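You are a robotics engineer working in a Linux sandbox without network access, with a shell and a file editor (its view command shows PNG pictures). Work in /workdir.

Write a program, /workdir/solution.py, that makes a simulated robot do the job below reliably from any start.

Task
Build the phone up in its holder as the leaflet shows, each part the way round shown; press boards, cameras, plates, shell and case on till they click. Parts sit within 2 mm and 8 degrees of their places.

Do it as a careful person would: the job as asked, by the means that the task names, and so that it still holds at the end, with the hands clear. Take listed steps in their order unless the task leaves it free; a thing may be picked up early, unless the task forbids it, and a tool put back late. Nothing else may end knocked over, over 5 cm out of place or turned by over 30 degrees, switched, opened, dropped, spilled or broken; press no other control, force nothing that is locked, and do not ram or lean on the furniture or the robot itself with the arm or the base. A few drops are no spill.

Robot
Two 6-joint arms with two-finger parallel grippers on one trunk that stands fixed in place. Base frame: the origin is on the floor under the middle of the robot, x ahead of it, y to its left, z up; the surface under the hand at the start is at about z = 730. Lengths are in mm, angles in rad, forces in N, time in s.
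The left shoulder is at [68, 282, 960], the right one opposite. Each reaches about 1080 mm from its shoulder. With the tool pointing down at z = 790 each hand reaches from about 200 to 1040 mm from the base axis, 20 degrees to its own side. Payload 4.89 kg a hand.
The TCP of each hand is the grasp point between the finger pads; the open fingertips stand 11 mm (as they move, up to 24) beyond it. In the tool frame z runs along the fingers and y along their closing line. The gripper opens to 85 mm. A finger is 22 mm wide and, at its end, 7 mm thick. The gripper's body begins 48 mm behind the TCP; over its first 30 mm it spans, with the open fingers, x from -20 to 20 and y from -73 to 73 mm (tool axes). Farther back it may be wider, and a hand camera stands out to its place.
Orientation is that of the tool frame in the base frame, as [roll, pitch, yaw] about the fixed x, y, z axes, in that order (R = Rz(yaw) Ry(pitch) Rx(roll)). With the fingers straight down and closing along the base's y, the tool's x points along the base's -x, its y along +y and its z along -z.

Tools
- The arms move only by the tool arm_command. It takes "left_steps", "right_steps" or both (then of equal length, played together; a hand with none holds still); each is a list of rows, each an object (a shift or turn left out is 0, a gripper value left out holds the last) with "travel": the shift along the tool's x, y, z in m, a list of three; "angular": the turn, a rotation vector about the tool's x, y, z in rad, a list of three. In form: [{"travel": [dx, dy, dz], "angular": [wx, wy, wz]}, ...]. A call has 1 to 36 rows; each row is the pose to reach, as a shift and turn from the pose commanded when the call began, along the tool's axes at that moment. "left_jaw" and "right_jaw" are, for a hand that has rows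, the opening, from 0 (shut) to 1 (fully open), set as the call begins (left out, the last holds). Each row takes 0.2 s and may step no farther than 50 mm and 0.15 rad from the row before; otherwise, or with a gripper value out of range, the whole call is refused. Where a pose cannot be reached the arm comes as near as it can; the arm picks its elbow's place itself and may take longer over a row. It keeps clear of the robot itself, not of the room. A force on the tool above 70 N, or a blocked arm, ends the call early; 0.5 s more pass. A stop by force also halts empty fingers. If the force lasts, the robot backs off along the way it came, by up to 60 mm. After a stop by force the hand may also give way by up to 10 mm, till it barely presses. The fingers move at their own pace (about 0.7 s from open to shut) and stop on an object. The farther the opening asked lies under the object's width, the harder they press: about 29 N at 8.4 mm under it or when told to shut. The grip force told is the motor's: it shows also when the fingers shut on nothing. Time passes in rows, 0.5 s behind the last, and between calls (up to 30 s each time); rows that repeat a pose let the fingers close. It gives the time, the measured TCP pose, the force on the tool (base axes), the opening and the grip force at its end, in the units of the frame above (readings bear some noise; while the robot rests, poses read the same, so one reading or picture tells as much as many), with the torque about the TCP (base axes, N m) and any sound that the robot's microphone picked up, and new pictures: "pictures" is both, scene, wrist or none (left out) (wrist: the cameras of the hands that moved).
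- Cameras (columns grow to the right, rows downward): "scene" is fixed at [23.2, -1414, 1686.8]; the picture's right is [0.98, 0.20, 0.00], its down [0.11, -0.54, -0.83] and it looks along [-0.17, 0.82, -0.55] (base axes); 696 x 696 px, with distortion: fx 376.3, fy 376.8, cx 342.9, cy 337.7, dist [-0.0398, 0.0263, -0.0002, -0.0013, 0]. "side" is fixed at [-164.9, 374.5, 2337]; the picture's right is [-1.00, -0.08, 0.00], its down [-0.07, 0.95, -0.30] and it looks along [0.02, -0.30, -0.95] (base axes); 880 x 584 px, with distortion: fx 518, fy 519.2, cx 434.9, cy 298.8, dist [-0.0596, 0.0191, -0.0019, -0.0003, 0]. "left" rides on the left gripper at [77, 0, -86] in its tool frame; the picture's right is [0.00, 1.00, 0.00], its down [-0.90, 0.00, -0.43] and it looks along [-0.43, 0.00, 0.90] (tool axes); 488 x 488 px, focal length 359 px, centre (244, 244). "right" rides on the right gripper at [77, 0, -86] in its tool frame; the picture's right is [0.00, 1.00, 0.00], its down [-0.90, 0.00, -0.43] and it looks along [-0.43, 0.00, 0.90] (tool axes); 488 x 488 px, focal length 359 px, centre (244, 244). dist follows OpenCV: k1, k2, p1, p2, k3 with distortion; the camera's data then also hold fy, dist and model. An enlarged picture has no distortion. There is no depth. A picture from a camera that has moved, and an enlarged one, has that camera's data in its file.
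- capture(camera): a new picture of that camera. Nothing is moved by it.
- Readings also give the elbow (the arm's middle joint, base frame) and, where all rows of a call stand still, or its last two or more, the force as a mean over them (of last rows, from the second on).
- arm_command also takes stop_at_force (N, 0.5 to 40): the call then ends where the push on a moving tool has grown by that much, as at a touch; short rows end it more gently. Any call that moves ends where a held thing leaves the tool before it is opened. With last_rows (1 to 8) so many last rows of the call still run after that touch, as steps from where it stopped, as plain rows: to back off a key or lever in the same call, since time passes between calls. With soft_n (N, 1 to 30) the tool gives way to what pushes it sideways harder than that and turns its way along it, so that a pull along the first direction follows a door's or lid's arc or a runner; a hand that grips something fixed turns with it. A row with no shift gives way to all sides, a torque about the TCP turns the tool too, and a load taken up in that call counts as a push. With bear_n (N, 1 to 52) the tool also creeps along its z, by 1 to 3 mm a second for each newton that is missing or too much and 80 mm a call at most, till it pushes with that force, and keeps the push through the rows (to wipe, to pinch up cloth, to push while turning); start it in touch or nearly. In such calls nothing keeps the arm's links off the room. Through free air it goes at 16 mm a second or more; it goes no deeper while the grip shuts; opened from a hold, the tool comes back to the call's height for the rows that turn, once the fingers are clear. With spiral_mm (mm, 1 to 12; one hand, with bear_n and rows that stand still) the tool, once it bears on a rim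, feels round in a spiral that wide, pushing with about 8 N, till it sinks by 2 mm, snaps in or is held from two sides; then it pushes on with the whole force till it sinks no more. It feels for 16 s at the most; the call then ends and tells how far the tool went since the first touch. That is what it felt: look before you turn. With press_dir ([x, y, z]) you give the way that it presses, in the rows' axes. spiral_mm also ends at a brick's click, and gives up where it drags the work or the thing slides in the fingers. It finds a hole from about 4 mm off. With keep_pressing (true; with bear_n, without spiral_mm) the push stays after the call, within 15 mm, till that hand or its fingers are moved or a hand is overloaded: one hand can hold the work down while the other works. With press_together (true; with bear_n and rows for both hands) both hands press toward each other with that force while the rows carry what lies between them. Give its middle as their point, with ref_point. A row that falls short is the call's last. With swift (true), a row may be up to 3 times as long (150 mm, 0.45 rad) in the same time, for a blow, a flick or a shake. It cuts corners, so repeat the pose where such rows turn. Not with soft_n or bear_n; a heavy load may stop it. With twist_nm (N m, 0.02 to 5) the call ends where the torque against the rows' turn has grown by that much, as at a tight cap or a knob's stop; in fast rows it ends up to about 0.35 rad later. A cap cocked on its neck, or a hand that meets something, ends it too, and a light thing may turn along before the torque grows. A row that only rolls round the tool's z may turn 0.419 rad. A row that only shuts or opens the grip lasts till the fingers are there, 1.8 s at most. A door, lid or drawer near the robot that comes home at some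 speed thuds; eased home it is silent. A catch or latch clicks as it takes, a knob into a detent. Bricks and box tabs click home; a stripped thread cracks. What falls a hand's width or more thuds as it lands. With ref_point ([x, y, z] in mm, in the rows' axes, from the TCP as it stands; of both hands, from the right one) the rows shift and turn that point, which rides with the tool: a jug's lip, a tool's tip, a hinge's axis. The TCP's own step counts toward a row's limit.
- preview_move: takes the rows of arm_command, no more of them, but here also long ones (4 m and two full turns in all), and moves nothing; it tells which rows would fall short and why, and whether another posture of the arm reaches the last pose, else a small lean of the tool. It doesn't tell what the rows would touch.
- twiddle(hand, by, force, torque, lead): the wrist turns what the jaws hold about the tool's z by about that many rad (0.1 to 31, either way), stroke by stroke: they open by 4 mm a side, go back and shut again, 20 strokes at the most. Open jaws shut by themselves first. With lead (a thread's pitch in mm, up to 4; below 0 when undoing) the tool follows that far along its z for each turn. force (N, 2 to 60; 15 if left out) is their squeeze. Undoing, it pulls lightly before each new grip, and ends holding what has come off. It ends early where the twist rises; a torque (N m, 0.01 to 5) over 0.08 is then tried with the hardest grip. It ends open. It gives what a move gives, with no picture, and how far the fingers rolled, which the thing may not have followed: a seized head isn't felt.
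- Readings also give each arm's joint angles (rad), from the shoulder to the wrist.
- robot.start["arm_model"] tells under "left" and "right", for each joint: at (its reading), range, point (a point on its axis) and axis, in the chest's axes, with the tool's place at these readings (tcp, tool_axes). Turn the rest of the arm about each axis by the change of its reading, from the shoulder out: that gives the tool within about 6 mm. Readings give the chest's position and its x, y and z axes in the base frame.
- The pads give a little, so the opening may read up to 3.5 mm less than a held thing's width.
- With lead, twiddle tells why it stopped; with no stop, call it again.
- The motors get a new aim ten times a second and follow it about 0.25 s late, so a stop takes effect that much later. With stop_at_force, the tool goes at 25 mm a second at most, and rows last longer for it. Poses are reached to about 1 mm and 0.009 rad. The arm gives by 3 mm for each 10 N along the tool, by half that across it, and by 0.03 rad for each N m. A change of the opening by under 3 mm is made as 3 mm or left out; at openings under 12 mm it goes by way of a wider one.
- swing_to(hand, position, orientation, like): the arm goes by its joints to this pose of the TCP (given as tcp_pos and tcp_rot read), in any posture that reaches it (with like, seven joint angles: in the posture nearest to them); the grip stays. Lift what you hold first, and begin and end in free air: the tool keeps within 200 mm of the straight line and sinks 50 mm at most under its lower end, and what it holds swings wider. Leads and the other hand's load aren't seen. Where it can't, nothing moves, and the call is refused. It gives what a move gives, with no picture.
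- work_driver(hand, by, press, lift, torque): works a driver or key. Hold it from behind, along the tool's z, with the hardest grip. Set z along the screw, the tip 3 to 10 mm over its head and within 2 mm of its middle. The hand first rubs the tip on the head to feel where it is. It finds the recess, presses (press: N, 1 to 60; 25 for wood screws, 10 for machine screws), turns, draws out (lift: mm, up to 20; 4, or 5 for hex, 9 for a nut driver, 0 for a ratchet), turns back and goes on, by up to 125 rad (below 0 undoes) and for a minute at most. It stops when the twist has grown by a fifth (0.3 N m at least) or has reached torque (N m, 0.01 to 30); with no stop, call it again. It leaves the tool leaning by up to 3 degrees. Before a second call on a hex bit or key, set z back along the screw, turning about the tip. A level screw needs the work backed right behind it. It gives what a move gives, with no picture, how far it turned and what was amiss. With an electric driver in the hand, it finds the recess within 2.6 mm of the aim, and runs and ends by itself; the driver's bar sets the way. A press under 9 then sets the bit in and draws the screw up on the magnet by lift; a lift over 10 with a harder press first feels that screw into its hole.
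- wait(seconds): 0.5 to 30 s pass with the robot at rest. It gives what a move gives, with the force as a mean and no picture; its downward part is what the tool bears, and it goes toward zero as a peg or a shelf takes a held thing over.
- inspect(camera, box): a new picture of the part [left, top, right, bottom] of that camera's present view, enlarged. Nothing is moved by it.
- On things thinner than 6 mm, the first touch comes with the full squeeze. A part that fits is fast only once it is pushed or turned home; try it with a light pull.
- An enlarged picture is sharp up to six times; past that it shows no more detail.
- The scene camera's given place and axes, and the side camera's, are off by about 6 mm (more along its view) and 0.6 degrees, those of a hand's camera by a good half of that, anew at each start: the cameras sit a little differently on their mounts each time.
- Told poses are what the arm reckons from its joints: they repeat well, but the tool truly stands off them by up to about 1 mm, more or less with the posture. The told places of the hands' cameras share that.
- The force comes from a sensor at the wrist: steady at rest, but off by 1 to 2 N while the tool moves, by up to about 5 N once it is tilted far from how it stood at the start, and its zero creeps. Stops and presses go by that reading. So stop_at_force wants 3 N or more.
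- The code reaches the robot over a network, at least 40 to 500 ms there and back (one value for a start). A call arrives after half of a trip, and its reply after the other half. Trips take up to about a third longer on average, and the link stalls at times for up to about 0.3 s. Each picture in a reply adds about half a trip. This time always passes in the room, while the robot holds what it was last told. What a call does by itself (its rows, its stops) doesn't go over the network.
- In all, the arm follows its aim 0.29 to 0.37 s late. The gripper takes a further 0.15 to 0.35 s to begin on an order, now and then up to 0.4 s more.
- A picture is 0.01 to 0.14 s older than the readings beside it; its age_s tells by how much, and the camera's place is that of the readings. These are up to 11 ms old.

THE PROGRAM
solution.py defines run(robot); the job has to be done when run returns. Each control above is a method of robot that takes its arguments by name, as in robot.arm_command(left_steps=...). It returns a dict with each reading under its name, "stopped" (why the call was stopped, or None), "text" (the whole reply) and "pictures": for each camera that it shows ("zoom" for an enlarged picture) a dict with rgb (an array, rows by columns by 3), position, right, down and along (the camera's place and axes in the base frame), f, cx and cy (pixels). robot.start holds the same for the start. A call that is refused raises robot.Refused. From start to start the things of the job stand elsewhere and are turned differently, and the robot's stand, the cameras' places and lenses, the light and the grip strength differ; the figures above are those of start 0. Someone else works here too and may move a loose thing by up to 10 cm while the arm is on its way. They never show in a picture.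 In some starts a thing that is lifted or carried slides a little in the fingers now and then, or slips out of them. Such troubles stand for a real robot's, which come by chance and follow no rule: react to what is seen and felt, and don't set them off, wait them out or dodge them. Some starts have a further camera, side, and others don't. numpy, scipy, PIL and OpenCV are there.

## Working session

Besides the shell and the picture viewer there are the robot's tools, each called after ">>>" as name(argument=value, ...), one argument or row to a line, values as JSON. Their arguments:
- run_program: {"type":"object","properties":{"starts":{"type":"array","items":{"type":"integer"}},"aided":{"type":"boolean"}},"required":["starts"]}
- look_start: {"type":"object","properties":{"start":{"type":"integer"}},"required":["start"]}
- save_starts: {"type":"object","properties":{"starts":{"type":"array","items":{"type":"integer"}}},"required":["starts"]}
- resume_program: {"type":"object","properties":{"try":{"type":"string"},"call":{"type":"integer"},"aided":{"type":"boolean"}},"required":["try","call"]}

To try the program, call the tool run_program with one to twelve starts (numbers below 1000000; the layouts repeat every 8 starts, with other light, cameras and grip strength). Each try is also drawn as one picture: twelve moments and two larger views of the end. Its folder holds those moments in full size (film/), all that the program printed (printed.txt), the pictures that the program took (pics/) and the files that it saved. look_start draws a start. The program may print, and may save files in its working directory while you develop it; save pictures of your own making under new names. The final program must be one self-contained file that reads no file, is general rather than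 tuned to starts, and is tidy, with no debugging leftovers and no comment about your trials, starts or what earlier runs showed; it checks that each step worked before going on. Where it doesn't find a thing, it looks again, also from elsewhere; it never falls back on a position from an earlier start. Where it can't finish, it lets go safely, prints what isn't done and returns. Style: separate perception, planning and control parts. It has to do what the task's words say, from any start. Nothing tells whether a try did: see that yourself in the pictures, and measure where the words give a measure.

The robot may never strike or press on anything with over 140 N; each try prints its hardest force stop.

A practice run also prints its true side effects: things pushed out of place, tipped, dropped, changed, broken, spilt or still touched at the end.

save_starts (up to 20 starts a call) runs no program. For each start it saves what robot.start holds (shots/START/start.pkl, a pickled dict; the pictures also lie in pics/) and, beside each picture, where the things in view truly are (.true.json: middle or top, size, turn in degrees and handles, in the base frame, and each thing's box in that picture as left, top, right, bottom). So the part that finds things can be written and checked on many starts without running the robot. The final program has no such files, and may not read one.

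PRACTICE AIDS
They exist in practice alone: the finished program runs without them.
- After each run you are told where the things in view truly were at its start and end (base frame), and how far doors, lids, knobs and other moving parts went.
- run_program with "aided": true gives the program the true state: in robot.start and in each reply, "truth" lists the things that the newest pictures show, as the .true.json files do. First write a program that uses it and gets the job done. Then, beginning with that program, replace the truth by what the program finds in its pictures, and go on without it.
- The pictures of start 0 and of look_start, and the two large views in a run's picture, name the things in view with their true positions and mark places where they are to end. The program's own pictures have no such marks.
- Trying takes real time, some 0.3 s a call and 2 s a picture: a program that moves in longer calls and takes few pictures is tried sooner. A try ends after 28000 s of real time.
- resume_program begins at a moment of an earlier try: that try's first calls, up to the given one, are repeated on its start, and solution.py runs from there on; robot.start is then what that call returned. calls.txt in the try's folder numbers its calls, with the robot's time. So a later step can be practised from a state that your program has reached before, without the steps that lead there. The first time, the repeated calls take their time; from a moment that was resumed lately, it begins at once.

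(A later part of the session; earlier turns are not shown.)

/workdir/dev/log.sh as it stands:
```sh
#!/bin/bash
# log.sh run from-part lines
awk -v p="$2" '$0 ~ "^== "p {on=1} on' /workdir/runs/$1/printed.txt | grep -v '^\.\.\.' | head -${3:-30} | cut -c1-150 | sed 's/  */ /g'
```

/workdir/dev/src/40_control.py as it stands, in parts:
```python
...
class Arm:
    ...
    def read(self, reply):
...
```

```bash
cd /workdir && python3 - <<'E'
import re,glob,collections
# outcome of each plan for parts that lie upside down
C=collections.defaultdict(list)
for f in sorted(glob.glob('runs/034_start*/printed.txt')):
    part=None; L=open(f).read().splitlines(); last=''
    for i,l in enumerate(L):
        if l.startswith('== '): part=l.split()[1]
        if ' measure' in l: last=l
        if l.startswith(' plan') and part in('board','antenna','SIM','charging'):
            v=[float(x) for x in re.findall(r'-?\d+\.?\d*',last.split('] [')[-1])]; z=float(re.findall(r'-?\d+\.?\d*',last.split('] [')[0].split('[')[1])[2]); y=float(re.findall(r'-?\d+\.?\d*',last.split('] [')[0].split('[')[1])[1])
            if (v[0]**2+v[1]**2)**.5<120 or y>290: continue
            w=l.split(); bite=float(w[5]); out='?'
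            for m in L[i+1:i+12]:
                if 'left the tool' in m: out='L'; break
                if 'in_hand' in m: e=float(m.split()[2]); out='ok' if e>.6 else 'bug' if e==0 and bite>2.2 else 'e'; break
                if m.startswith('Trying'): out=m.split()[-3]+m.split()[-1][:3]; break
            C[(part,'pinch' if bite<2.2 else 'deep','z%d'%(round(z/3)*3),'w'+w[3],'p'+l.split('pick ')[1].split()[0].split('/')[1] if bite<2.2 else '')].append(out)
for k in sorted(C): print(k,dict(collections.Counter(C[k])))
E
bash dev/log.sh 034_start13 'SIM' 36 | grep -v "T: tcp\|follow" | cut -c1-110
```

```text
('SIM', 'deep', 'z-15', 'w14.3', '') {'L': 1}
('SIM', 'deep', 'z-15', 'w22.9', '') {'L': 1}
('SIM', 'deep', 'z-18', 'w14.3', '') {'thecar': 1}
('SIM', 'deep', 'z-9', 'w14.3', '') {'betweenfin': 7, 'L': 1}
('SIM', 'deep', 'z-9', 'w22.9', '') {'bug': 31, 'betweenfin': 2, 'L': 1}
('SIM', 'pinch', 'z-15', 'w14.3', 'p20') {'L': 1}
('SIM', 'pinch', 'z-15', 'w22.9', 'p16') {'L': 1}
('SIM', 'pinch', 'z-18', 'w14.3', 'p-20') {'wherewas': 1}
('SIM', 'pinch', 'z-18', 'w14.3', 'p20') {'wherewas': 1}
('SIM', 'pinch', 'z-18', 'w22.9', 'p-20') {'ok': 2}
('SIM', 'pinch', 'z-18', 'w22.9', 'p-25') {'L': 1}
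('SIM', 'pinch', 'z-18', 'w22.9', 'p15') {'L': 1}
('SIM', 'pinch', 'z-18', 'w22.9', 'p8') {'L': 1}
('antenna', 'deep', 'z-9', 'w18.8', '') {'betweenfin': 6, 'bug': 6, 'L': 3, 'thepla': 1}
('antenna', 'deep', 'z-9', 'w49.0', '') {'bug': 16, 'betweenfin': 1}
('antenna', 'pinch', 'z-18', 'w18.8', 'p-20') {'thepla': 1, 'e': 2}
('antenna', 'pinch', 'z-18', 'w18.8', 'p20') {'L': 1, 'e': 2, 'ok': 1}
('antenna', 'pinch', 'z-18', 'w49.0', 'p-20') {'ok': 2}
('antenna', 'pinch', 'z-18', 'w49.0', 'p20') {'L': 1}
('board', 'deep', 'z-9', 'w26.1', '') {'bug': 27, 'L': 1}
('board', 'deep', 'z-9', 'w34.1', '') {'bug': 24, 'L': 1}
('board', 'pinch', 'z-18', 'w26.1', 'p-20') {'e': 3, 'L': 2}
('board', 'pinch', 'z-18', 'w26.1', 'p20') {'e': 2, 'L': 1}
('board', 'pinch', 'z-18', 'w34.1', 'p-20') {'L': 1}
('board', 'pinch', 'z-18', 'w34.1', 'p20') {'L': 1, 'ok': 1}
('board', 'pinch', 'z-21', 'w26.1', 'p20') {'ok': 1}
('charging', 'deep', 'z-12', 'w22.1', '') {'bug': 17}
== SIM carrier (call 2059, cpu 382)
 #2069 measure 0.74/0.00/0.87 [-137.1 7.3 -15.9] [ -1.3 180. 0. ]
 plan 21.6 w 22.9 bite 3.6 slack 2.5 at [ 0. 0.7 -5. ] pick -89/55 -> [-136. -1. -13.] 45/-50
 #2081 stopped in row 3 (right hand): the held thing left the tool; the commanded pose is now the measured one
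Trying again: the fingers did not close on the SIM carrier.
 #2090 measure 0.84/0.00/0.70 [-140.3 10.4 -16.1] [ -5.6 174.2 3.8]
 plan 15.3 w 14.3 bite 2.8 slack 2.5 at [-2.8 0. -6.1] pick 5/49 -> [-136. -1. -9.] 45/-50
 #2100 stopped in row 1 (right hand): the held thing left the tool; the commanded pose is now the measured one
Trying again: the fingers did not close on the SIM carrier.
 #2110 measure 0.89/0.00/0.73 [-144.1 10.3 -16.6] [ 51.2 167.9 5.8]
 plan 11.3 w 22.9 bite 2.0 slack 1.7 at [ 0. -2.8 -0. ] pick 56/8 -> [ 51. -250. -8.] -90/12
 #2118 stopped in row 5 (right hand): the held thing left the tool; the commanded pose is now the measured one
 #2120 gripped 0.49/0.45 [0.89 0.24 0.06] [1.2 0.8 0.6] open 21.7
 #2124 in_hand 0.36 open 21.3
Trying again: the SIM carrier is not seen in the fingers.
 #2138 measure 0.90/0.00/0.74 [-146.9 12.5 -17.3] [ 52.5 167.3 5.7]
 plan 11.3 w 22.9 bite 1.5 slack 2.5 at [ 0. -8.4 -2.2] pick 54/15 -> [ 51. -250. -8.] -90/20
 #2146 stopped in row 5 (right hand): the held thing left the tool; the commanded pose is now the measured one
 #2148 gripped 0.84/0.67 [-0.13 -1.24 -0.25] [2.9 0.4 0.6] open 23.2
 #2149 stopped in row 3 (right hand): the held thing left the tool; the commanded pose is now the measured one
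 #2152 in_hand 0.33 SLID [-4.5 0.11 -2.02] 8.8 open 21.3
Trying again: the SIM carrier is not seen in the fingers.
 #2167 measure 0.90/0.00/0.75 [-148.3 9.8 -17.2] [ 52.9 167.4 5.3]
 plan 11.8 w 22.9 bite 1.2 slack 2.5 at [ 0. 10.5 -2.6] pick 55/-25 -> [ 51. -250. -8.] -90/-20
 #2175 stopped in row 4 (right hand): the held thing left the tool; the commanded pose is now the measured one
 #2177 gripped 0.47/0.30 [ 0.07 0.84 -0.24] [ 3.8 -0.2 -0.5] open 22.0
 #2181 in_hand 0.80 SLID [-3.74 -0.01 -5.52] 11.5 open 22.0
```

```bash
cd /workdir && wc -l dev/src/*.py && cat dev/build.py
```

```text
   90 dev/src/00_geometry.py
  168 dev/src/10_models.py
  429 dev/src/20_perception.py
  187 dev/src/25_finding.py
  365 dev/src/30_planning.py
  211 dev/src/40_control.py
  389 dev/src/50_job.py
 1839 total
"""build.py [hooks.py] [x.py ...] [@run:call]"""
import sys,glob,os,pickle,base64
d=os.path.dirname(os.path.abspath(__file__))
src=''.join(open(f).read() for f in sorted(glob.glob(d+'/src/[0-9]*.py')))
src=src.rstrip('\n')+'\n'
for f in sys.argv[1:]:
    if f.startswith('@'):
        r,c=f[1:].split(':'); st=pickle.load(open(f'{d}/../runs/{r}/dev.pkl','rb'))['states'][int(c)]
        src+='\nSTATE = pickle.loads(base64.b64decode(%r))\n'%base64.b64encode(pickle.dumps(st))
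    elif '=' in f: src+='\n'+f+'\n'
    else: src+='\n\n'+open(os.path.join(d,f)).read()
open(d+'/../solution.py','w').write(src)
```

```bash
cd /workdir && cat dev/src/00_geometry.py dev/src/10_models.py
```

```text
"""Builds the phone up in its holder, in the order of the leaflet.

Parts of this file: geometry, models (what the things look like and where they belong),
perception (finding things in the hand cameras' pictures), planning (grasps that clear the
surroundings), control (arm moves) and the job. Lengths are in mm, angles in rad, forces in N.
"""
import copy
from collections import namedtuple
from contextlib import suppress
from dataclasses import dataclass
from itertools import product

import cv2
import numpy as np
from scipy.ndimage import gaussian_filter1d
from scipy.optimize import least_squares
from scipy.spatial.transform import Rotation

# ======================================================================================
# Geometry
# ======================================================================================

rad = np.radians
inv = np.linalg.inv
norm = np.linalg.norm
EX, EY, EZ = np.eye(3)


def pose(position=(0, 0, 0), rotation=None):
    T = np.eye(4)
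    T[:3, 3] = position
    if rotation is not None:
        T[:3, :3] = rotation
    return T


def shift(x=0.0, y=0.0, z=0.0):
    return pose((x, y, z))


def turn(axis, angle):
    return pose(rotation=cv2.Rodrigues(np.asarray(axis, float) * angle)[0])


def twist(x):
    """The pose of a six-vector: shift, then rotation vector."""
    return pose(x[:3], cv2.Rodrigues(np.array(x[3:6], float))[0])


def untwist(T):
    return np.r_[T[:3, 3], Rotation.from_matrix(T[:3, :3]).as_rotvec()]


def apply(T, points):
    return np.asarray(points, float) @ T[:3, :3].T + T[:3, 3]


def unit(v):
    return v / np.maximum(norm(v, axis=-1, keepdims=True), 1e-12)


def placed(T, position):
    """T's orientation at another position."""
    return pose(position, T[:3, :3])


def heading(T):
    return np.arctan2(T[1, 0], T[0, 0])


def tilt(T):
    return np.arccos(np.clip(T[2, 2], -1, 1))


def angle_between(A, B):
    return np.arccos(np.clip((np.trace(A[:3, :3].T @ B[:3, :3]) - 1) / 2, -1, 1))


def levelled(T):
    """T turned the least way so that the axis nearest to the vertical is vertical."""
    k = np.argmax(np.abs(T[2, :3]))
    up = T[:3, k] * np.sign(T[2, k])
    return placed(turn(unit(np.cross(up, EZ)), np.arccos(min(1.0, up[2]))) @ T, T[:3, 3])


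def box_corners(low, high):
    return np.array([[x, y, z] for x in (low[0], high[0]) for y in (low[1], high[1])
                     for z in (low[2], high[2])], float)


# ======================================================================================
# Models
# ======================================================================================
# A thing's frame has its origin under its middle. For a phone part the right way round it is
# parallel to the chassis's frame: y towards the camera end, x away from the SIM slot, z up.

Prism = namedtuple('Prism', 'x y sx sy z0 z1 colour corner fillet traced face', defaults=(0.0, 0.0, True, None))
Prism.__doc__ = """An upright prism on a rounded rectangle; with z0 == z1, a mark on top of one.

With a face (one of the LIES) it is given in that turned frame, and shows only while that frame is upright.
"""

LIES = [turn(axis, quarters * np.pi / 2) for axis, quarters in ((EX, 0), (EX, 2), (EX, 1), (EY, 1), (EX, 3), (EY, 3))]

BLACK, DARK, GREY, LIGHT_GREY = (48, 48, 48), (66, 66, 67), (125, 125, 125), (185, 185, 185)
SILVER, WHITE = (165, 160, 150), (200, 196, 186)
GREEN, BLUE, NAVY, RED = (42, 88, 58), (44, 70, 118), (64, 84, 128), (162, 52, 46)
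ORANGE, COPPER, GOLD, YELLOW, PINK = (200, 116, 37), (180, 115, 50), (200, 157, 55), (195, 143, 32), (208, 88, 140)


def mark(x, y, sx, sy, z, colour, corner=0.0):
    return Prism(x, y, sx, sy, z, z, colour, corner)


def underside(x, y, sx, sy, colour):
    return Prism(x, -y, sx, sy, 0.0, 0.0, colour, face=LIES[1])


def disc(x, y, diameter, z0, z1, colour):
    return Prism(x, y, diameter, diameter, z0, z1, colour, diameter / 2)


def block(x, y, sx, sy, z0, z1, colour, inset=0.0):
    """A box whose sides lie in the shade, so that only the outline of its top shows well."""
    shaded = tuple(0.6 * c for c in colour)
    return [Prism(x, y, sx, sy, z0, z1, shaded, traced=False), mark(x, y, sx - inset, sy - inset, z1, colour)]


def stout_block(sx, sy, sz, colour, inset):
    """As block, for a box that may lie on any of its faces."""
    prisms = block(0, 0, sx, sy, 0, sz, colour)[:1]
    for lie in LIES:
        size, (x, y, z) = np.abs(lie[:3, :3].T) @ (sx, sy, sz), apply(inv(lie), (0, 0, sz / 2))
        prisms.append(mark(x, y, *(size[:2] - inset), z + size[2] / 2, colour)._replace(face=lie))
    return prisms


LOOKS = {
    'main board': [
        *block(0, 0, 34.2, 26.2, 0, 1.0, GREEN),
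        *block(10.04, 4.53, 10.1, 11.1, 1.0, 2.2, BLACK),
        *block(10.29, -7.55, 10.5, 7.05, 1.0, 2.7, ORANGE),
        *block(-6.83, 0, 17.2, 22.9, 1.0, 2.7, SILVER),
        underside(0, 0, 34.2, 26.2, GREEN)],
    'large camera': [
        Prism(0, 0, 13.5, 13.5, 0, 5.9, BLACK, fillet=0.4),
        disc(0, 0, 10.8, 5.9, 6.3, DARK),
        disc(0, 0, 8.75, 6.4, 6.4, (60, 60, 62)),
        disc(0, 0, 6.05, 6.9, 6.9, BLACK)],
    'small camera': [
        Prism(0, 0, 10.1, 10.1, 0, 5.6, GOLD, fillet=0.4),
        disc(0, 0, 7.55, 5.6, 6.0, BLACK)],
    'earpiece': [
        Prism(0, 0, 15.2, 7.2, 0, 5.35, RED, fillet=0.9),
        mark(0, 0, 11.27, 4.04, 5.35, DARK)],
    'vibration motor': [
        *stout_block(13.45, 7.15, 5.05, WHITE, 0.12),
        mark(0, 0, 9.1, 4.9, 5.45, LIGHT_GREY)],
    'vibration motor from afar': stout_block(13.45, 7.15, 5.05, WHITE, 0.12),
    'charging board': [
        *block(0, 0, 22.1, 18.8, 0, 1.0, BLUE),
        *block(0, 6.05, 18.1, 4.04, 1.0, 3.0, BLACK),
        *block(0, -5.36, 8.8, 7.5, 1.0, 4.3, SILVER, 0.8),
        underside(0, 0, 22.1, 18.8, BLUE)],
    'loudspeaker': [
        *stout_block(24.8, 18.8, 5.4, BLACK, 0.4),
        mark(0, 0, 18.1, 12.1, 5.7, SILVER),
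        mark(0, 0, 15.06, 9.03, 5.7, DARK, 2)],
    'battery': [
        Prism(0, 0, 50.55, 62.65, 0, 6, SILVER, fillet=1.0),
        mark(0, 24.96, 46, 8, 6, ORANGE)],
    'board shield': block(0, 0, 34.1, 26.1, 0, 1.0, SILVER) + [underside(0, 0, 34.1, 26.1, SILVER)] + [
        disc(5.515 * i, 5.02 * j, 1.95, 1.0, 1.0, BLACK) for i in (-2, -1, 0, 1, 2) for j in (-1.5, -0.5, 0.5, 1.5)],
    'antenna plate': block(0, 0, 49, 18.8, 0, 1.0, WHITE) + [underside(0, 0, 49, 18.8, WHITE)] + [
        mark(s * x, s * y, sx, sy, 1.0, COPPER) for s in (1, -1)
        for x, y, sx, sy in ((21.1, 0, 1.4, 12), (16.55, -6, 9.1, 1.4), (12, -1.5, 1.4, 9), (8, 3, 8, 1.4))],
    'rear shell': [
        Prism(0, 0, 57.2, 128.4, 0, 5.6, NAVY, 8, 0.8),
        mark(18.48, 47.65, 14.9, 29.84, 5.6, BLACK, 6)],
    'SIM carrier': [
        *block(0, 0, 22.9, 14.3, 0, 1.8, DARK),
        mark(-10.4, 0, 2.1, 14.3, 1.8, SILVER),
        mark(2.04, 0, 12.14, 8.95, 1.8, PINK),
        underside(0, 0, 22.9, 14.3, DARK),
        underside(-10.4, 0, 2.1, 14.3, SILVER)],
    'bumper case': [
        Prism(0, 0, 61, 132.2, 0, 10.6, YELLOW, 10, 0.8),
        mark(18.3, 47.1, 16, 30.5, 10.6, BLACK)],
    'chassis': [
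        Prism(0, 0, 57.2, 128.4, 3.0, 3.0, GREY, 8, traced=False),
        mark(18.66, 54.29, 2.4, 7.0, 2.9, GOLD),
        mark(18.66, 40.35, 2.2, 6.0, 2.9, GOLD),
        mark(18.66, 29.61, 6.0, 2.0, 2.9, GOLD),
        mark(0.0, 57.61, 8.0, 2.0, 2.9, GOLD),
        mark(-14.04, 20.07, 10.0, 4.0, 2.9, GOLD),
        mark(12.04, -50.88, 7.0, 3.0, 2.9, GOLD),
        mark(-13.04, -50.88, 12.0, 3.0, 2.9, GOLD),
        mark(0.0, -11.04, 40.0, 50.0, 3.0, BLACK, 2),
        Prism(-7.1, 38.94, 34.8, 26.8, 5.5, 5.5, DARK, traced=False),
        mark(4.0, 38.94, 3.15, 14.15, 5.5, GOLD)],
    'chassis from afar': [
        mark(0, 0, 57.2, 128.4, 5, GREY, 8),
        mark(0.0, -11.04, 40.0, 50.0, 3.0, BLACK, 2),
        mark(-7.1, 38.94, 36, 28, 5.5, DARK)],
    'tray': [mark(0, 0, 265, 165, 0, DARK)],
}


@dataclass(frozen=True)
class Part:
    name: str
    side: str           # the arm that handles it, and the tray that it comes on
    stand: tuple        # its pedestal, in the tray's frame
    seat: tuple         # its place, in the chassis's frame
    height: float       # of its highest point
    guide: float        # how far the walls around that place rise above it
    ways: int           # how many headings look the same
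    thumb: tuple        # where the shut fingers press on it: x and y from its middle, and their pitch
    clicks: bool
    tumbles: bool = False   # stout enough to rest on a side


PARTS = [
    Part('main board', 'left', (-2.5, -2.5), (-7.1, 38.94, 5.45), 2.7, 4.2, 1, (0, 0, 0), True),
    Part('large camera', 'left', (-92.5, -2.5), (18.66, 54.29, 3), 6.95, 3.0, 4, (5, 1, 0), True, True),
    Part('small camera', 'left', (-2.5, -57.5), (18.66, 40.35, 3), 6.65, 3.0, 4, (5, -2.5, 0), True, True),
    Part('vibration motor', 'left', (-92.5, -57.5), (18.66, 29.6, 3), 5.45, 3.0, 2, (5, -4, 0), False, True),
    Part('earpiece', 'left', (87.5, 57.5), (0, 57.6, 3), 5.35, 3.0, 2, (-4, 4, 0), False, True),
    Part('charging board', 'left', (87.5, -57.5), (-13.04, -50.88, 3), 4.35, 4.4, 1, (0, -1, -25), True),
    Part('loudspeaker', 'left', (-92.5, 57.5), (12.04, -50.88, 3), 5.35, 3.0, 2, (-4, 0, 0), False, True),
    Part('battery', 'right', (97.5, 32.5), (0, -7.7, 3), 6.0, 3.0, 1, (0, 0, 0), False),
    Part('board shield', 'left', (87.5, -2.5), (-7.1, 38.94, 9.1), 1.0, 1.0, 2, (0, 0, 0), True),
    Part('antenna plate', 'left', (-2.5, 57.5), (0, -50.88, 9.1), 1.0, 1.0, 2, (0, 0, 0), True),
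    Part('rear shell', 'right', (-92.5, -2.5), (0, 0, 6.0), 5.6, 1.0, 1, (0, 0, 0), True),
    Part('SIM carrier', 'right', (97.5, -52.5), (-17.1, 38.94, 2.55), 1.8, 0.0, 1, (0, 0, 0), False),
    Part('bumper case', 'right', (2.5, -2.5), (0, 0, 2.7), 10.6, 1.0, 1, (0, 0, 0), True),
]

SIM = PARTS[-2]

# Heights in the chassis's frame.
MAT, TRAY, PEDESTAL, FLOOR, RIBS, SAFE = -20.0, -17.0, -10.0, 3.0, 6.2, 26.0
PEDESTAL_SHARE = 0.75
CLEARING = (-135.0, -95.0)  # places along x on the free stretch of mat in front of the holder

WIDEST, PAD_HALF_WIDTH, PAD_THICKNESS = 85.0, 11.0, 7.0
WALL, SLOT_ENTRY = -28.6, 14.7    # the wall with the SIM slot; how far the carrier sticks out when it is let go
ABOVE_SLOT = box_corners((WALL, -64, 4.6), (-WALL, 64, 11.6))

# What stands in the fingers' way at the holder: x from, to, y from, to, top.
HOLDER_BLOCKS = [(-24, 24, -70, 70, 0), (-25, 25, -95, 95, -14)] + [
    (*x, *y, 2.1) for x in ((-34, -15), (15, 34)) for y in ((-70, -50), (50, 70))]
CHASSIS_BLOCKS = [(-28.6, 28.6, -64.3, 64.3, FLOOR), (-28.6, 28.6, 23.7, 64.3, 7.4), (-28.6, 28.6, -64.3, -39.1, 7.4),
                  (-28.6, -25.4, -40, 24, 7.4), (25.4, 28.6, -40, 24, 7.4)] + [
    (*x, *y, 10.1) for x in ((-25.5, -20), (6, 11.3)) for y in ((24.5, 30), (47, 53.5))] + [
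    (*sorted((s * x0, s * x1)), *y, 10.1) for s in (1, -1) for x0, x1, y in (
        (24.7, 25.8, (-56, -46)), (15, 22, (-41.4, -40.3)), (15, 22, (-61.5, -60.4)))]
```

```bash
cd /workdir && cat dev/src/20_perception.py
```

```text
# ======================================================================================
# Perception
# ======================================================================================

def rounded_rectangle(sx, sy, radius):
    if radius <= 0:
        return np.array([[sx, sy], [-sx, sy], [-sx, -sy], [sx, -sy]]) / 2
    arcs = [np.array([a * (sx / 2 - radius), b * (sy / 2 - radius)])
            + radius * np.array([np.cos(t), np.sin(t)])
            for k, (a, b) in enumerate(((1, 1), (-1, 1), (-1, -1), (1, -1)))
            for t in (k + np.linspace(0, 1, 6)) * np.pi / 2]
    return np.array(arcs)


def prism_hull(p):
    rings = []
    for a in (0.0, np.pi / 4, np.pi / 2) if p.fillet else (0.0,):
        inset, rise = p.fillet * (1 - np.cos(a)), p.fillet * (1 - np.sin(a))
        ring = rounded_rectangle(p.sx - 2 * inset, p.sy - 2 * inset, max(p.corner, p.fillet) - inset) + (p.x, p.y)
        rings += [np.c_[ring, np.full(len(ring), z)] for z in (p.z0 + rise, p.z1 - rise)]
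    return np.vstack(rings)


def prism_edges(p, spacing):
    """Points on a prism's edges: place, direction, both faces' normals, outward direction, radius."""
    corner = max(p.corner - p.fillet, 0.0)
    hx, hy = p.sx / 2 - p.fillet - corner, p.sy / 2 - p.fillet - corner
    z0, z1 = p.z0 + p.fillet, p.z1 - p.fillet
    centre, rim, rows = np.array([p.x, p.y, 0.0]), [], []

    def spread(length, least):
        count = max(least, round(length / spacing))
        return (np.arange(count) + 0.5) / count

    for k in range(4):
        n = turn(EZ, k * np.pi / 2)[:3, 0]
        t = np.cross(EZ, n)
        depth, half = (hx, hy) if k % 2 == 0 else (hy, hx)
        pivot = centre + depth * n + half * t
        if half > 0.9:
            rim += [(centre + (depth + corner) * n + (2 * u - 1) * (half - 0.3) * t, n) for u in spread(2 * half, 2)]
        if corner > 0:
            for a in spread(corner * np.pi / 2, 1) * np.pi / 2:
                m = np.cos(a) * n + np.sin(a) * t
                rim.append((pivot + corner * m, m))
        elif z1 - z0 > 2.5:
            rows += [(pivot + (z0 + u * (z1 - z0)) * EZ, EZ, n, t, n + t) for u in spread(z1 - z0, 2)]
    for point, n in rim:
        t = np.cross(EZ, n)
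        if p.z0 == p.z1:
            rows.append((point + p.z1 * EZ, t, EZ, -EZ, n))
        else:
            rows += [(point + z1 * EZ, t, EZ, n, n + EZ), (point + z0 * EZ, t, -EZ, n, n - EZ)]
    return np.array(rows).reshape(-1, 5, 3)


class Shape:
    """A thing's looks: which edges and colours a camera sees of it."""

    def __init__(self, prisms):
        self.prisms = prisms
        self.up = None      # if set, the faces show that did while this direction of its own frame was up
        frames = [np.eye(3) if p.face is None else p.face[:3, :3] for p in prisms]
        self.hulls = [prism_hull(p) @ R.T for p, R in zip(prisms, frames)]
        points = np.vstack(self.hulls)
        self.low, self.high = points.min(0), points.max(0)
        self.size, self.middle = self.high - self.low, (self.low + self.high) / 2
        self.radius = norm(self.size) / 2
        self.corners = box_corners(self.low, self.high)
        spacing = np.clip(self.radius / 14, 0.9, 2.5)
        found = [(k, prism_edges(p, spacing) @ frames[k].T) for k, p in enumerate(prisms) if p.traced]
        self.edges = np.concatenate([rows for _, rows in found])
        self.owner = np.concatenate([np.full(len(rows), k + 1) for k, rows in found])
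        self.fillet = np.array([0.0] + [p.fillet for p in prisms])[self.owner]
        self.markings = [k + 1 for k, p in enumerate(prisms) if k and p.face is None]
        self.tints = tint(np.array([(0, 0, 0)] + [p.colour for p in prisms], np.float32))

    def paint(self, view, T):
        """A label image of the thing in that view: each pixel's prism, counted from 1."""
        eye = apply(inv(T), view.eye)
        labels = np.zeros(view.rgb.shape[:2], np.uint8)
        order = [k for k, p in enumerate(self.prisms) if p.face is None]
        up = T[2, :3] if self.up is None else self.up
        lit = [k for k, p in enumerate(self.prisms) if p.face is not None and up @ p.face[:3, 2] > 0.7]
        if eye[2] < self.prisms[0].z1:
            order = [k for k in reversed(order) if self.prisms[k].z1 > self.prisms[k].z0] + lit
        else:
            order[1:1] = lit
        for k in order:
            hull = cv2.convexHull(np.round(view.project(apply(T, self.hulls[k])) * 16).astype(np.int32))
            cv2.fillConvexPoly(labels, hull, k + 1, shift=4)
        return labels

    def outline(self, view, T, labels=None):
        """The visible edge points and their outward directions (own frame), and their indices."""
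        place, along, first, second, out = self.edges.transpose(1, 0, 2)
        sight = unit(place - apply(inv(T), view.eye))
        across = unit(np.cross(along, sight))
        across *= np.sign((across * out).sum(1))[:, None]
        points = place + self.fillet[:, None] * across
        keep = (((first * sight).sum(1) < 0) != ((second * sight).sum(1) < 0)) & (np.abs((along * sight).sum(1)) < 0.9)
        labels = self.paint(view, T) if labels is None else labels
        pixels = view.project(apply(T, points))
        step = 2 * unit(view.project(apply(T, points + 0.1 * across)) - pixels)
        behind = pick_pixels(labels, pixels + step)
        keep &= pick_pixels(labels, pixels - step) == self.owner
        keep &= (behind != self.owner) & np.any(self.tints[behind] != self.tints[self.owner], axis=1)
        keep &= pick_pixels(view.clear, pixels) > 0
        keep &= (pick_pixels(view.burnt, pixels) == 0) | (np.minimum(self.tints[behind, 0], self.tints[self.owner, 0]) < PALE)
        keep &= (first[:, 2] > 0.5) | (apply(T, points)[:, 2] > view.rim)
        return points[keep], along[keep], np.flatnonzero(keep)


def pick_pixels(image, pixels):
    """The image's values at these pixels; 0 outside."""
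    u, v = np.round(pixels).astype(int).T
    inside = (u >= 0) & (v >= 0) & (u < image.shape[1]) & (v < image.shape[0])
    return image[v * inside, u * inside] * inside


OPPONENT = np.array([[1, 1, 1], [4, -4, 0], [2.4, 2.4, -4.8]], np.float32)
DARK_FLOOR = 45
PALE = 6.3          # an edge between two tints that are brighter than this vanishes where a picture is burnt out
VIEW_SLACK = 0.3


def tint(rgb):
    """Colour as log brightness and two hues that hardly depend on the light."""
    channels = rgb @ OPPONENT.T
    total = channels[..., :1] + DARK_FLOOR
    return np.concatenate([np.log(total), channels[..., 1:] / total], -1)


def told_pose(picture):
    u, _, v = np.linalg.svd(np.array([picture['right'], picture['down'], picture['along']], float).T)
    return pose(picture['position'], u @ v)


class View:
    """A hand camera's picture, with the camera's nominal pose and how it sits off that."""

    def __init__(self, picture, nominal, mount):
        self.rgb, self.nominal = np.asarray(picture['rgb']), nominal
        self.f = float(picture['f'])
        self.centre = np.array([picture['cx'], picture['cy']], float) - 0.5
        self.tint = tint(self.rgb.astype(np.float32))
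        self.channels = self.rgb.astype(np.float32) @ OPPONENT.T
        self.clear = np.zeros(self.rgb.shape[:2], np.uint8)
        self.clear[4:-4, 4:-4] = 1
        self.burnt = cv2.erode((self.rgb.min(2) > 248).astype(np.uint8), np.ones((3, 3), np.uint8))
        self.rim = -np.inf      # under this height, walls hide a thing's sides
        self.fields = {}
        spots = np.mgrid[20:len(self.rgb) - 20:24, 20:len(self.rgb) - 20:24].reshape(2, -1).T
        self.grain = np.median(edge_profiles(self, spots, np.tile([1.0, 0.0], (len(spots), 1)), 2)[1])
        self.remount(mount)

    def remount(self, mount):
        self.pose = self.nominal @ mount
        self.eye, self.inverse = self.pose[:3, 3], inv(self.pose)

    def project(self, points):
        q = apply(self.inverse, points)
        return q[..., :2] / np.maximum(q[..., 2:], 1.0) * self.f + self.centre

    def ray(self, pixel):
        return unit(self.pose[:3, :3] @ np.r_[(pixel - self.centre) / self.f, 1.0])

    def ground(self, pixel, z):
        ray = self.ray(np.asarray(pixel, float))
        return self.eye + ray * (z - self.eye[2]) / ray[2]

    def scale(self, point):
        """Pixels per mm at that point."""
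        return self.f / max(apply(self.inverse, point)[2], 1.0)

    def hide(self, points):
        """Leaves out what lies behind the convex body with these corners."""
        cv2.fillConvexPoly(self.clear, cv2.convexHull(np.round(self.project(points)).astype(np.int32)), 0)

    def unhidden(self):
        twin = copy.copy(self)
        twin.clear = np.pad(np.ones_like(self.clear[4:-4, 4:-4]), 4)
        return twin

    def field(self, step):
        """Edge direction (as a doubled angle) and tint on a grid of that many pixels."""
        if step not in self.fields:
            smooth = cv2.GaussianBlur(self.tint, (0, 0), max(0.8, 0.4 * step))
            gx, gy = (cv2.Sobel(smooth, cv2.CV_32F, *d, scale=max(2, step) / 8) for d in ((1, 0), (0, 1)))
            double = np.dstack([(gx * gx - gy * gy).sum(2), (2 * gx * gy).sum(2)])
            double /= (gx * gx + gy * gy).sum(2)[..., None] + 0.07 ** 2
            double = cv2.GaussianBlur(double, (0, 0), 0.5 * step)
            self.fields[step] = np.ascontiguousarray(np.dstack([double, smooth])[::step, ::step].transpose(2, 0, 1))
        return self.fields[step]


def tint_agreement(seen, expected):
    """1 where the tints (first axis) are alike, falling to 0."""
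    gap = ((seen[0] - expected[0]) / 0.9) ** 2 + ((seen[1] - expected[1]) ** 2 + (seen[2] - expected[2]) ** 2) / 0.55 ** 2
    return np.exp(-gap)


def face_samples(shape, view, labels, count=48):
    """Pixels inside the thing's faces, with the tint to expect and a weight that favours small faces."""
    x, y, w, h = cv2.boundingRect(labels)
    patch = cv2.copyMakeBorder(labels[y:y + h, x:x + w], 1, 1, 1, 1, cv2.BORDER_CONSTANT) if w else labels[:1, :1] * 0
    square = np.ones((3, 3), np.uint8)
    v, u = np.nonzero((patch > 0) & (cv2.erode(patch, square) == cv2.dilate(patch, square)))
    pixels, tints = np.c_[u + x - 1, v + y - 1], shape.tints[patch[v, u]]
    visible = pick_pixels(view.clear, pixels) > 0
    pixels, tints = pixels[visible], tints[visible]
    if len(pixels) < 4:
        return np.zeros((0, 2)), np.zeros((0, 3))
    _, group, sizes = np.unique(tints[:, 0], return_inverse=True, return_counts=True)
    order = np.argsort(group, kind='stable')
    weight = np.cumsum(sizes[group[order]] ** -0.5)
    chosen = order[np.searchsorted(weight, (np.arange(count) + 0.5) / count * weight[-1])]
    return pixels[chosen], tints[chosen]


def match_map(shape, view, T, reach, step):
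    """How well the thing, posed so, matches the picture at each shift of up to reach grid steps."""
    labels = shape.paint(view, T)
    points, along, _ = shape.outline(view, T, labels)
    inner, tints = face_samples(shape, view, labels)
    if len(points) < 8 or not len(inner):
        return np.zeros((2 * reach + 1,) * 2)
    few = slice(None, None, len(points) // 90 + 1)
    pixels = view.project(apply(T, points[few]))
    tx, ty = unit(view.project(apply(T, points[few] + 0.1 * along[few])) - pixels).T
    key = (step, reach)
    if key not in view.fields:
        padded = np.pad(view.field(step), ((0, 0), (reach, reach + 1), (reach, reach + 1)))
        view.fields[key] = np.lib.stride_tricks.sliding_window_view(padded, (2 * reach + 1,) * 2, axis=(1, 2))
    windows = view.fields[key]
    u, v = np.round(pixels / step).astype(int).T
    edges = np.tensordot(np.array([ty * ty - tx * tx, -2 * tx * ty], np.float32), windows[:2, v, u], 2) / len(u)
    u, v = np.round(inner / step).astype(int).T
    return edges + tint_agreement(windows[2:, v, u], tints.T[..., None, None]).mean(0)


def best_shift(shape, view, T, reach_mm, cell_mm):
    """The best match near T: its score and the pixel where the thing's middle then lies."""
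    middle = apply(T, shape.middle)
    scale = view.scale(middle)
    step = max(1, round(cell_mm * scale))
    reach = int(np.ceil(reach_mm * scale / step))
    scores = match_map(shape, view, T, reach, step)
    v, u = np.unravel_index(scores.argmax(), scores.shape)
    return scores[v, u], view.project(middle) + (np.array([u, v]) - reach) * step


def edge_profiles(view, pixels, normals, reach):
    """Edge strength across each model edge, at steps of half a pixel."""
    offsets = np.arange(-reach - 3, reach + 3.01, 0.5)
    along = np.c_[normals[:, 1], -normals[:, 0]]
    profile = 0
    for side in (-2.0, -0.7, 0.7, 2.0):
        at = ((pixels + side * along)[:, None] + offsets[:, None] * normals[:, None]).astype(np.float32)
        profile = profile + cv2.remap(view.channels, at[..., 0], at[..., 1], cv2.INTER_LINEAR,
                                      borderMode=cv2.BORDER_REPLICATE) / 4
    slope = norm(2 * gaussian_filter1d(profile, 2.0, axis=1, order=1) * (1, 0.7, 0.7), axis=2)
    slope /= profile[..., 0].mean(1, keepdims=True) + DARK_FLOOR
    return offsets[5:-5], slope[:, 5:-5]


def trace(shape, view, T, reach):
    """Matches the model's edge points to the picture's edges within reach pixels.

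    Gives the points (own frame), the pixels found, the edges' normals and a weight from 0 to 1.
    """
    points, along, _ = shape.outline(view, T)
    if not len(points):
        return points, np.zeros((0, 2)), np.zeros((0, 2)), np.zeros(0)
    pixels = view.project(apply(T, points))
    tangent = unit(view.project(apply(T, points + 0.1 * along)) - pixels)
    normals = np.c_[-tangent[:, 1], tangent[:, 0]]
    offsets, slope = edge_profiles(view, pixels, normals, np.ceil(reach))
    left, mid, right = slope[:, :-2], slope[:, 1:-1], slope[:, 2:]
    strength = mid ** 3 / (mid ** 3 + (0.012 + 2.5 * view.grain) ** 3) * ((mid >= left) & (mid > right))
    best = (strength * mid ** 0.4 * np.exp(-(offsets[1:-1] / reach) ** 2)).argmax(1)
    at = np.arange(len(best)), best
    bend = np.minimum(left[at] - 2 * mid[at] + right[at], -1e-9)
    offset = offsets[1:-1][best] + np.clip(0.25 * (left[at] - right[at]) / bend, -0.5, 0.5)
    return points, pixels + offset[:, None] * normals, normals, strength[at]


class Sighting(namedtuple('Sighting', 'pose edges markings colour')):
    """A fitted pose, and how far the pictures bear out all its edges, those on its top, and its colours."""

    def score(self):
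        return self.edges + 0.5 * self.colour

    def merit(self):
        """The score for choosing between lies: a bare side matches more easily than the marked top."""
        return self.colour * (self.edges + np.clip(1.5 * self.markings - 0.3, 0.04, 0.6) * (tilt(self.pose) < rad(50)))


def refine(shape, views, T, reaches=(8, 5, 3, 2), prior=None):
    """Moves T till the model's edges lie on the pictures' edges.

    Each view may be off by a little, as the arm's readings are. The prior is a pose and a
    6 x 6 weight matrix for deviations from it, in the thing's frame.
    """
    count = len(views)
    slack = np.zeros((count, 3))
    for reach in reaches:
        traced = [trace(shape, view, shift(*d) @ T, reach) for view, d in zip(views, slack)]
        for _ in range(3):
            H = np.diag([0.5] * 3 + [0.5 * shape.radius ** 2] * 3 + [VIEW_SLACK ** -2] * 3 * count)
            g = np.r_[np.zeros(6), -slack.ravel() / VIEW_SLACK ** 2]
            for k, (view, (points, found, normals, weight)) in enumerate(zip(views, traced)):
                own = shift(*slack[k]) @ T
                q = apply(view.inverse @ own, points)
                miss = ((found - view.project(apply(own, points))) * normals).sum(1)
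                pull = np.c_[normals, -(normals * q[:, :2]).sum(1) / q[:, 2]] * view.f / q[:, 2:] @ view.inverse[:3, :3]
                J = np.zeros((len(points), len(g)))
                J[:, :3], J[:, 6 + 3 * k:9 + 3 * k] = pull @ T[:3, :3], pull * (count > 1)
                J[:, 3:6] = np.cross(points, J[:, :3])
                w = 0.3 * weight / (1 + (miss / (0.35 * reach)) ** 2)
                H, g = H + (J.T * w) @ J, g + J.T @ (w * miss)
            if prior is not None:
                H[:6, :6] += prior[1]
                g[:6] += prior[1] @ untwist(inv(T) @ prior[0])
            step = np.linalg.solve(H, g)
            T, slack = T @ twist(step), slack + step[6:].reshape(-1, 3)
    return Sighting(T, *support(shape, views, [shift(*d) @ T for d in slack]))


def support(shape, views, poses):
    """From 0 to 1: the share of all edges and of the markings' edges that show, and how alike the colours are."""
    edges, marked, tints, kinds = [], [], [], []
    for view, T in zip(views, poses):
        labels = shape.paint(view, T)
        points, found, _, weight = trace(shape, view, T, 2)
        edges.append(weight * np.exp(-(norm(found - view.project(apply(T, points)), axis=1) / 1.5) ** 2))
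        marked.append(np.isin(shape.owner[shape.outline(view, T, labels)[2]], shape.markings))
        pixels, expected = face_samples(shape, view, labels, 120)
        u, v = pixels.astype(int).T
        tints.append(tint_agreement(view.tint[v, u].T, expected.T))
        kinds.append(expected[:, 0])
    edges, marked, tints, kinds = (np.concatenate(values) for values in (edges, marked, tints, kinds))
    colour = np.prod([tints[kinds == kind].mean() ** (kinds == kind).mean() for kind in np.unique(kinds)]) if len(kinds) else 0.0
    return edges.sum() / max(len(edges), 12), edges[marked].sum() / max(marked.sum(), 12), colour


def meeting_point(views, pixels):
    """The point nearest to the rays through these pixels, and by how much they miss it."""
    across = [np.eye(3) - np.outer(r, r) for r in (v.ray(p) for v, p in zip(views, pixels))]
    point = np.linalg.solve(sum(across), sum(A @ v.eye for A, v in zip(across, views)))
    return point, max(norm(A @ (point - v.eye)) for A, v in zip(across, views))


def centred(shape, T, point):
    """T shifted so that the thing's middle lies at that point."""
    return placed(T, point - T[:3, :3] @ shape.middle)


def best_matches(shape, view, guesses, reach_mm, cell_mm):
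    """Each guess shifted across the view to where it matches best: scores and poses, the best first."""
    matches = []
    for T in guesses:
        score, pixel = best_shift(shape, view, T, reach_mm, cell_mm)
        distance = norm(apply(T, shape.middle) - view.eye)
        matches.append((score, centred(shape, T, view.eye + distance * view.ray(pixel))))
    return sorted(matches, key=lambda match: -match[0])


def leanings(shape, T, turns, tilts):
    """T turned about the vertical and leant to eight sides, about the thing's middle."""
    leans = [np.eye(4)] + [turn((np.cos(a), np.sin(a), 0), t) for t in tilts for a in np.arange(8) * np.pi / 4]
    middle = apply(T, shape.middle)
    return [centred(shape, turn(EZ, heading_of(T) + a) @ lean @ turn(EZ, -heading_of(T)) @ T, middle)
            for a in turns for lean in leans]


def heading_of(T):
    """The heading of the first of the thing's axes that lies about level."""
    k = 0 if abs(T[2, 0]) < 0.8 else 1
    return np.arctan2(T[1, k], T[0, k])


def stereo_fit(shape, views, guesses, reach_mm=9, keep=5):
    """The pose that fits two or more close views best, starting from these guesses."""
    cell = np.clip(shape.radius / 35, 0.35, 1.0)
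    matches = []
    for T in guesses:
        scores, pixels = zip(*(best_shift(shape, view, T, reach_mm, cell) for view in views))
        point, miss = meeting_point(views, pixels)
        matches.append((np.mean(scores) - 0.1 * max(miss - cell, 0), centred(shape, T, point)))
    matches.sort(key=lambda match: -match[0])
    return max((refine(shape, views, T, (10, 7, 5, 3, 2)) for _, T in matches[:keep]), key=Sighting.score)


SHAPES = {name: Shape(prisms) for name, prisms in LOOKS.items()}


def calibrate(views, chassis):
    """How the camera sits on its mount, and the chassis's pose, from views of the empty chassis."""
    shape, fits = SHAPES['chassis'], []
    middle = apply(chassis, shape.middle)
    for view in views:
        guesses = [shift(*(deeper * unit(middle - view.eye))) @ chassis for deeper in range(-24, 25, 4)]
        fits.append(refine(shape, [view], best_matches(shape, view, guesses, 14, 0.6)[0][1], (4, 3, 2)))
    mount = np.zeros(6)
    for _ in range(2):
        traced = [trace(shape, view, fit.pose, 2) for view, fit in zip(views, fits)]

        def misses(x):
            rows = [mount_weight * x[:6], [300 * x[9], 300 * x[10]]]
            for k, (view, (points, found, normals, weight)) in enumerate(zip(views, traced)):
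                wobble = x[12 + 6 * k:18 + 6 * k]
                view.remount(twist(x[:6]) @ twist(wobble))
                miss = ((view.project(apply(chassis @ twist(x[6:12]), points)) - found) * normals).sum(1)
                rows += [miss * weight, wobble_weight * wobble]
            return np.concatenate(rows)

        mount_weight, wobble_weight = np.array([0.15, 0.15, 0.05, 80, 80, 80]), np.repeat([3, 1200], 3)
        size = np.tile(np.repeat([1, 0.01], 3), 2 + len(views))
        x = least_squares(misses, np.r_[mount, np.zeros(6 + 6 * len(views))], x_scale=size, loss='soft_l1').x
        misses(x)
        mount, chassis = x[:6], levelled(chassis @ twist(x[6:12]))
        fits = [refine(shape, [view], chassis, (3, 2)) for view in views]
    quality = min(fit.edges for fit in fits)
    for view in views:
        view.remount(twist(mount))
    return twist(mount), chassis, quality
```

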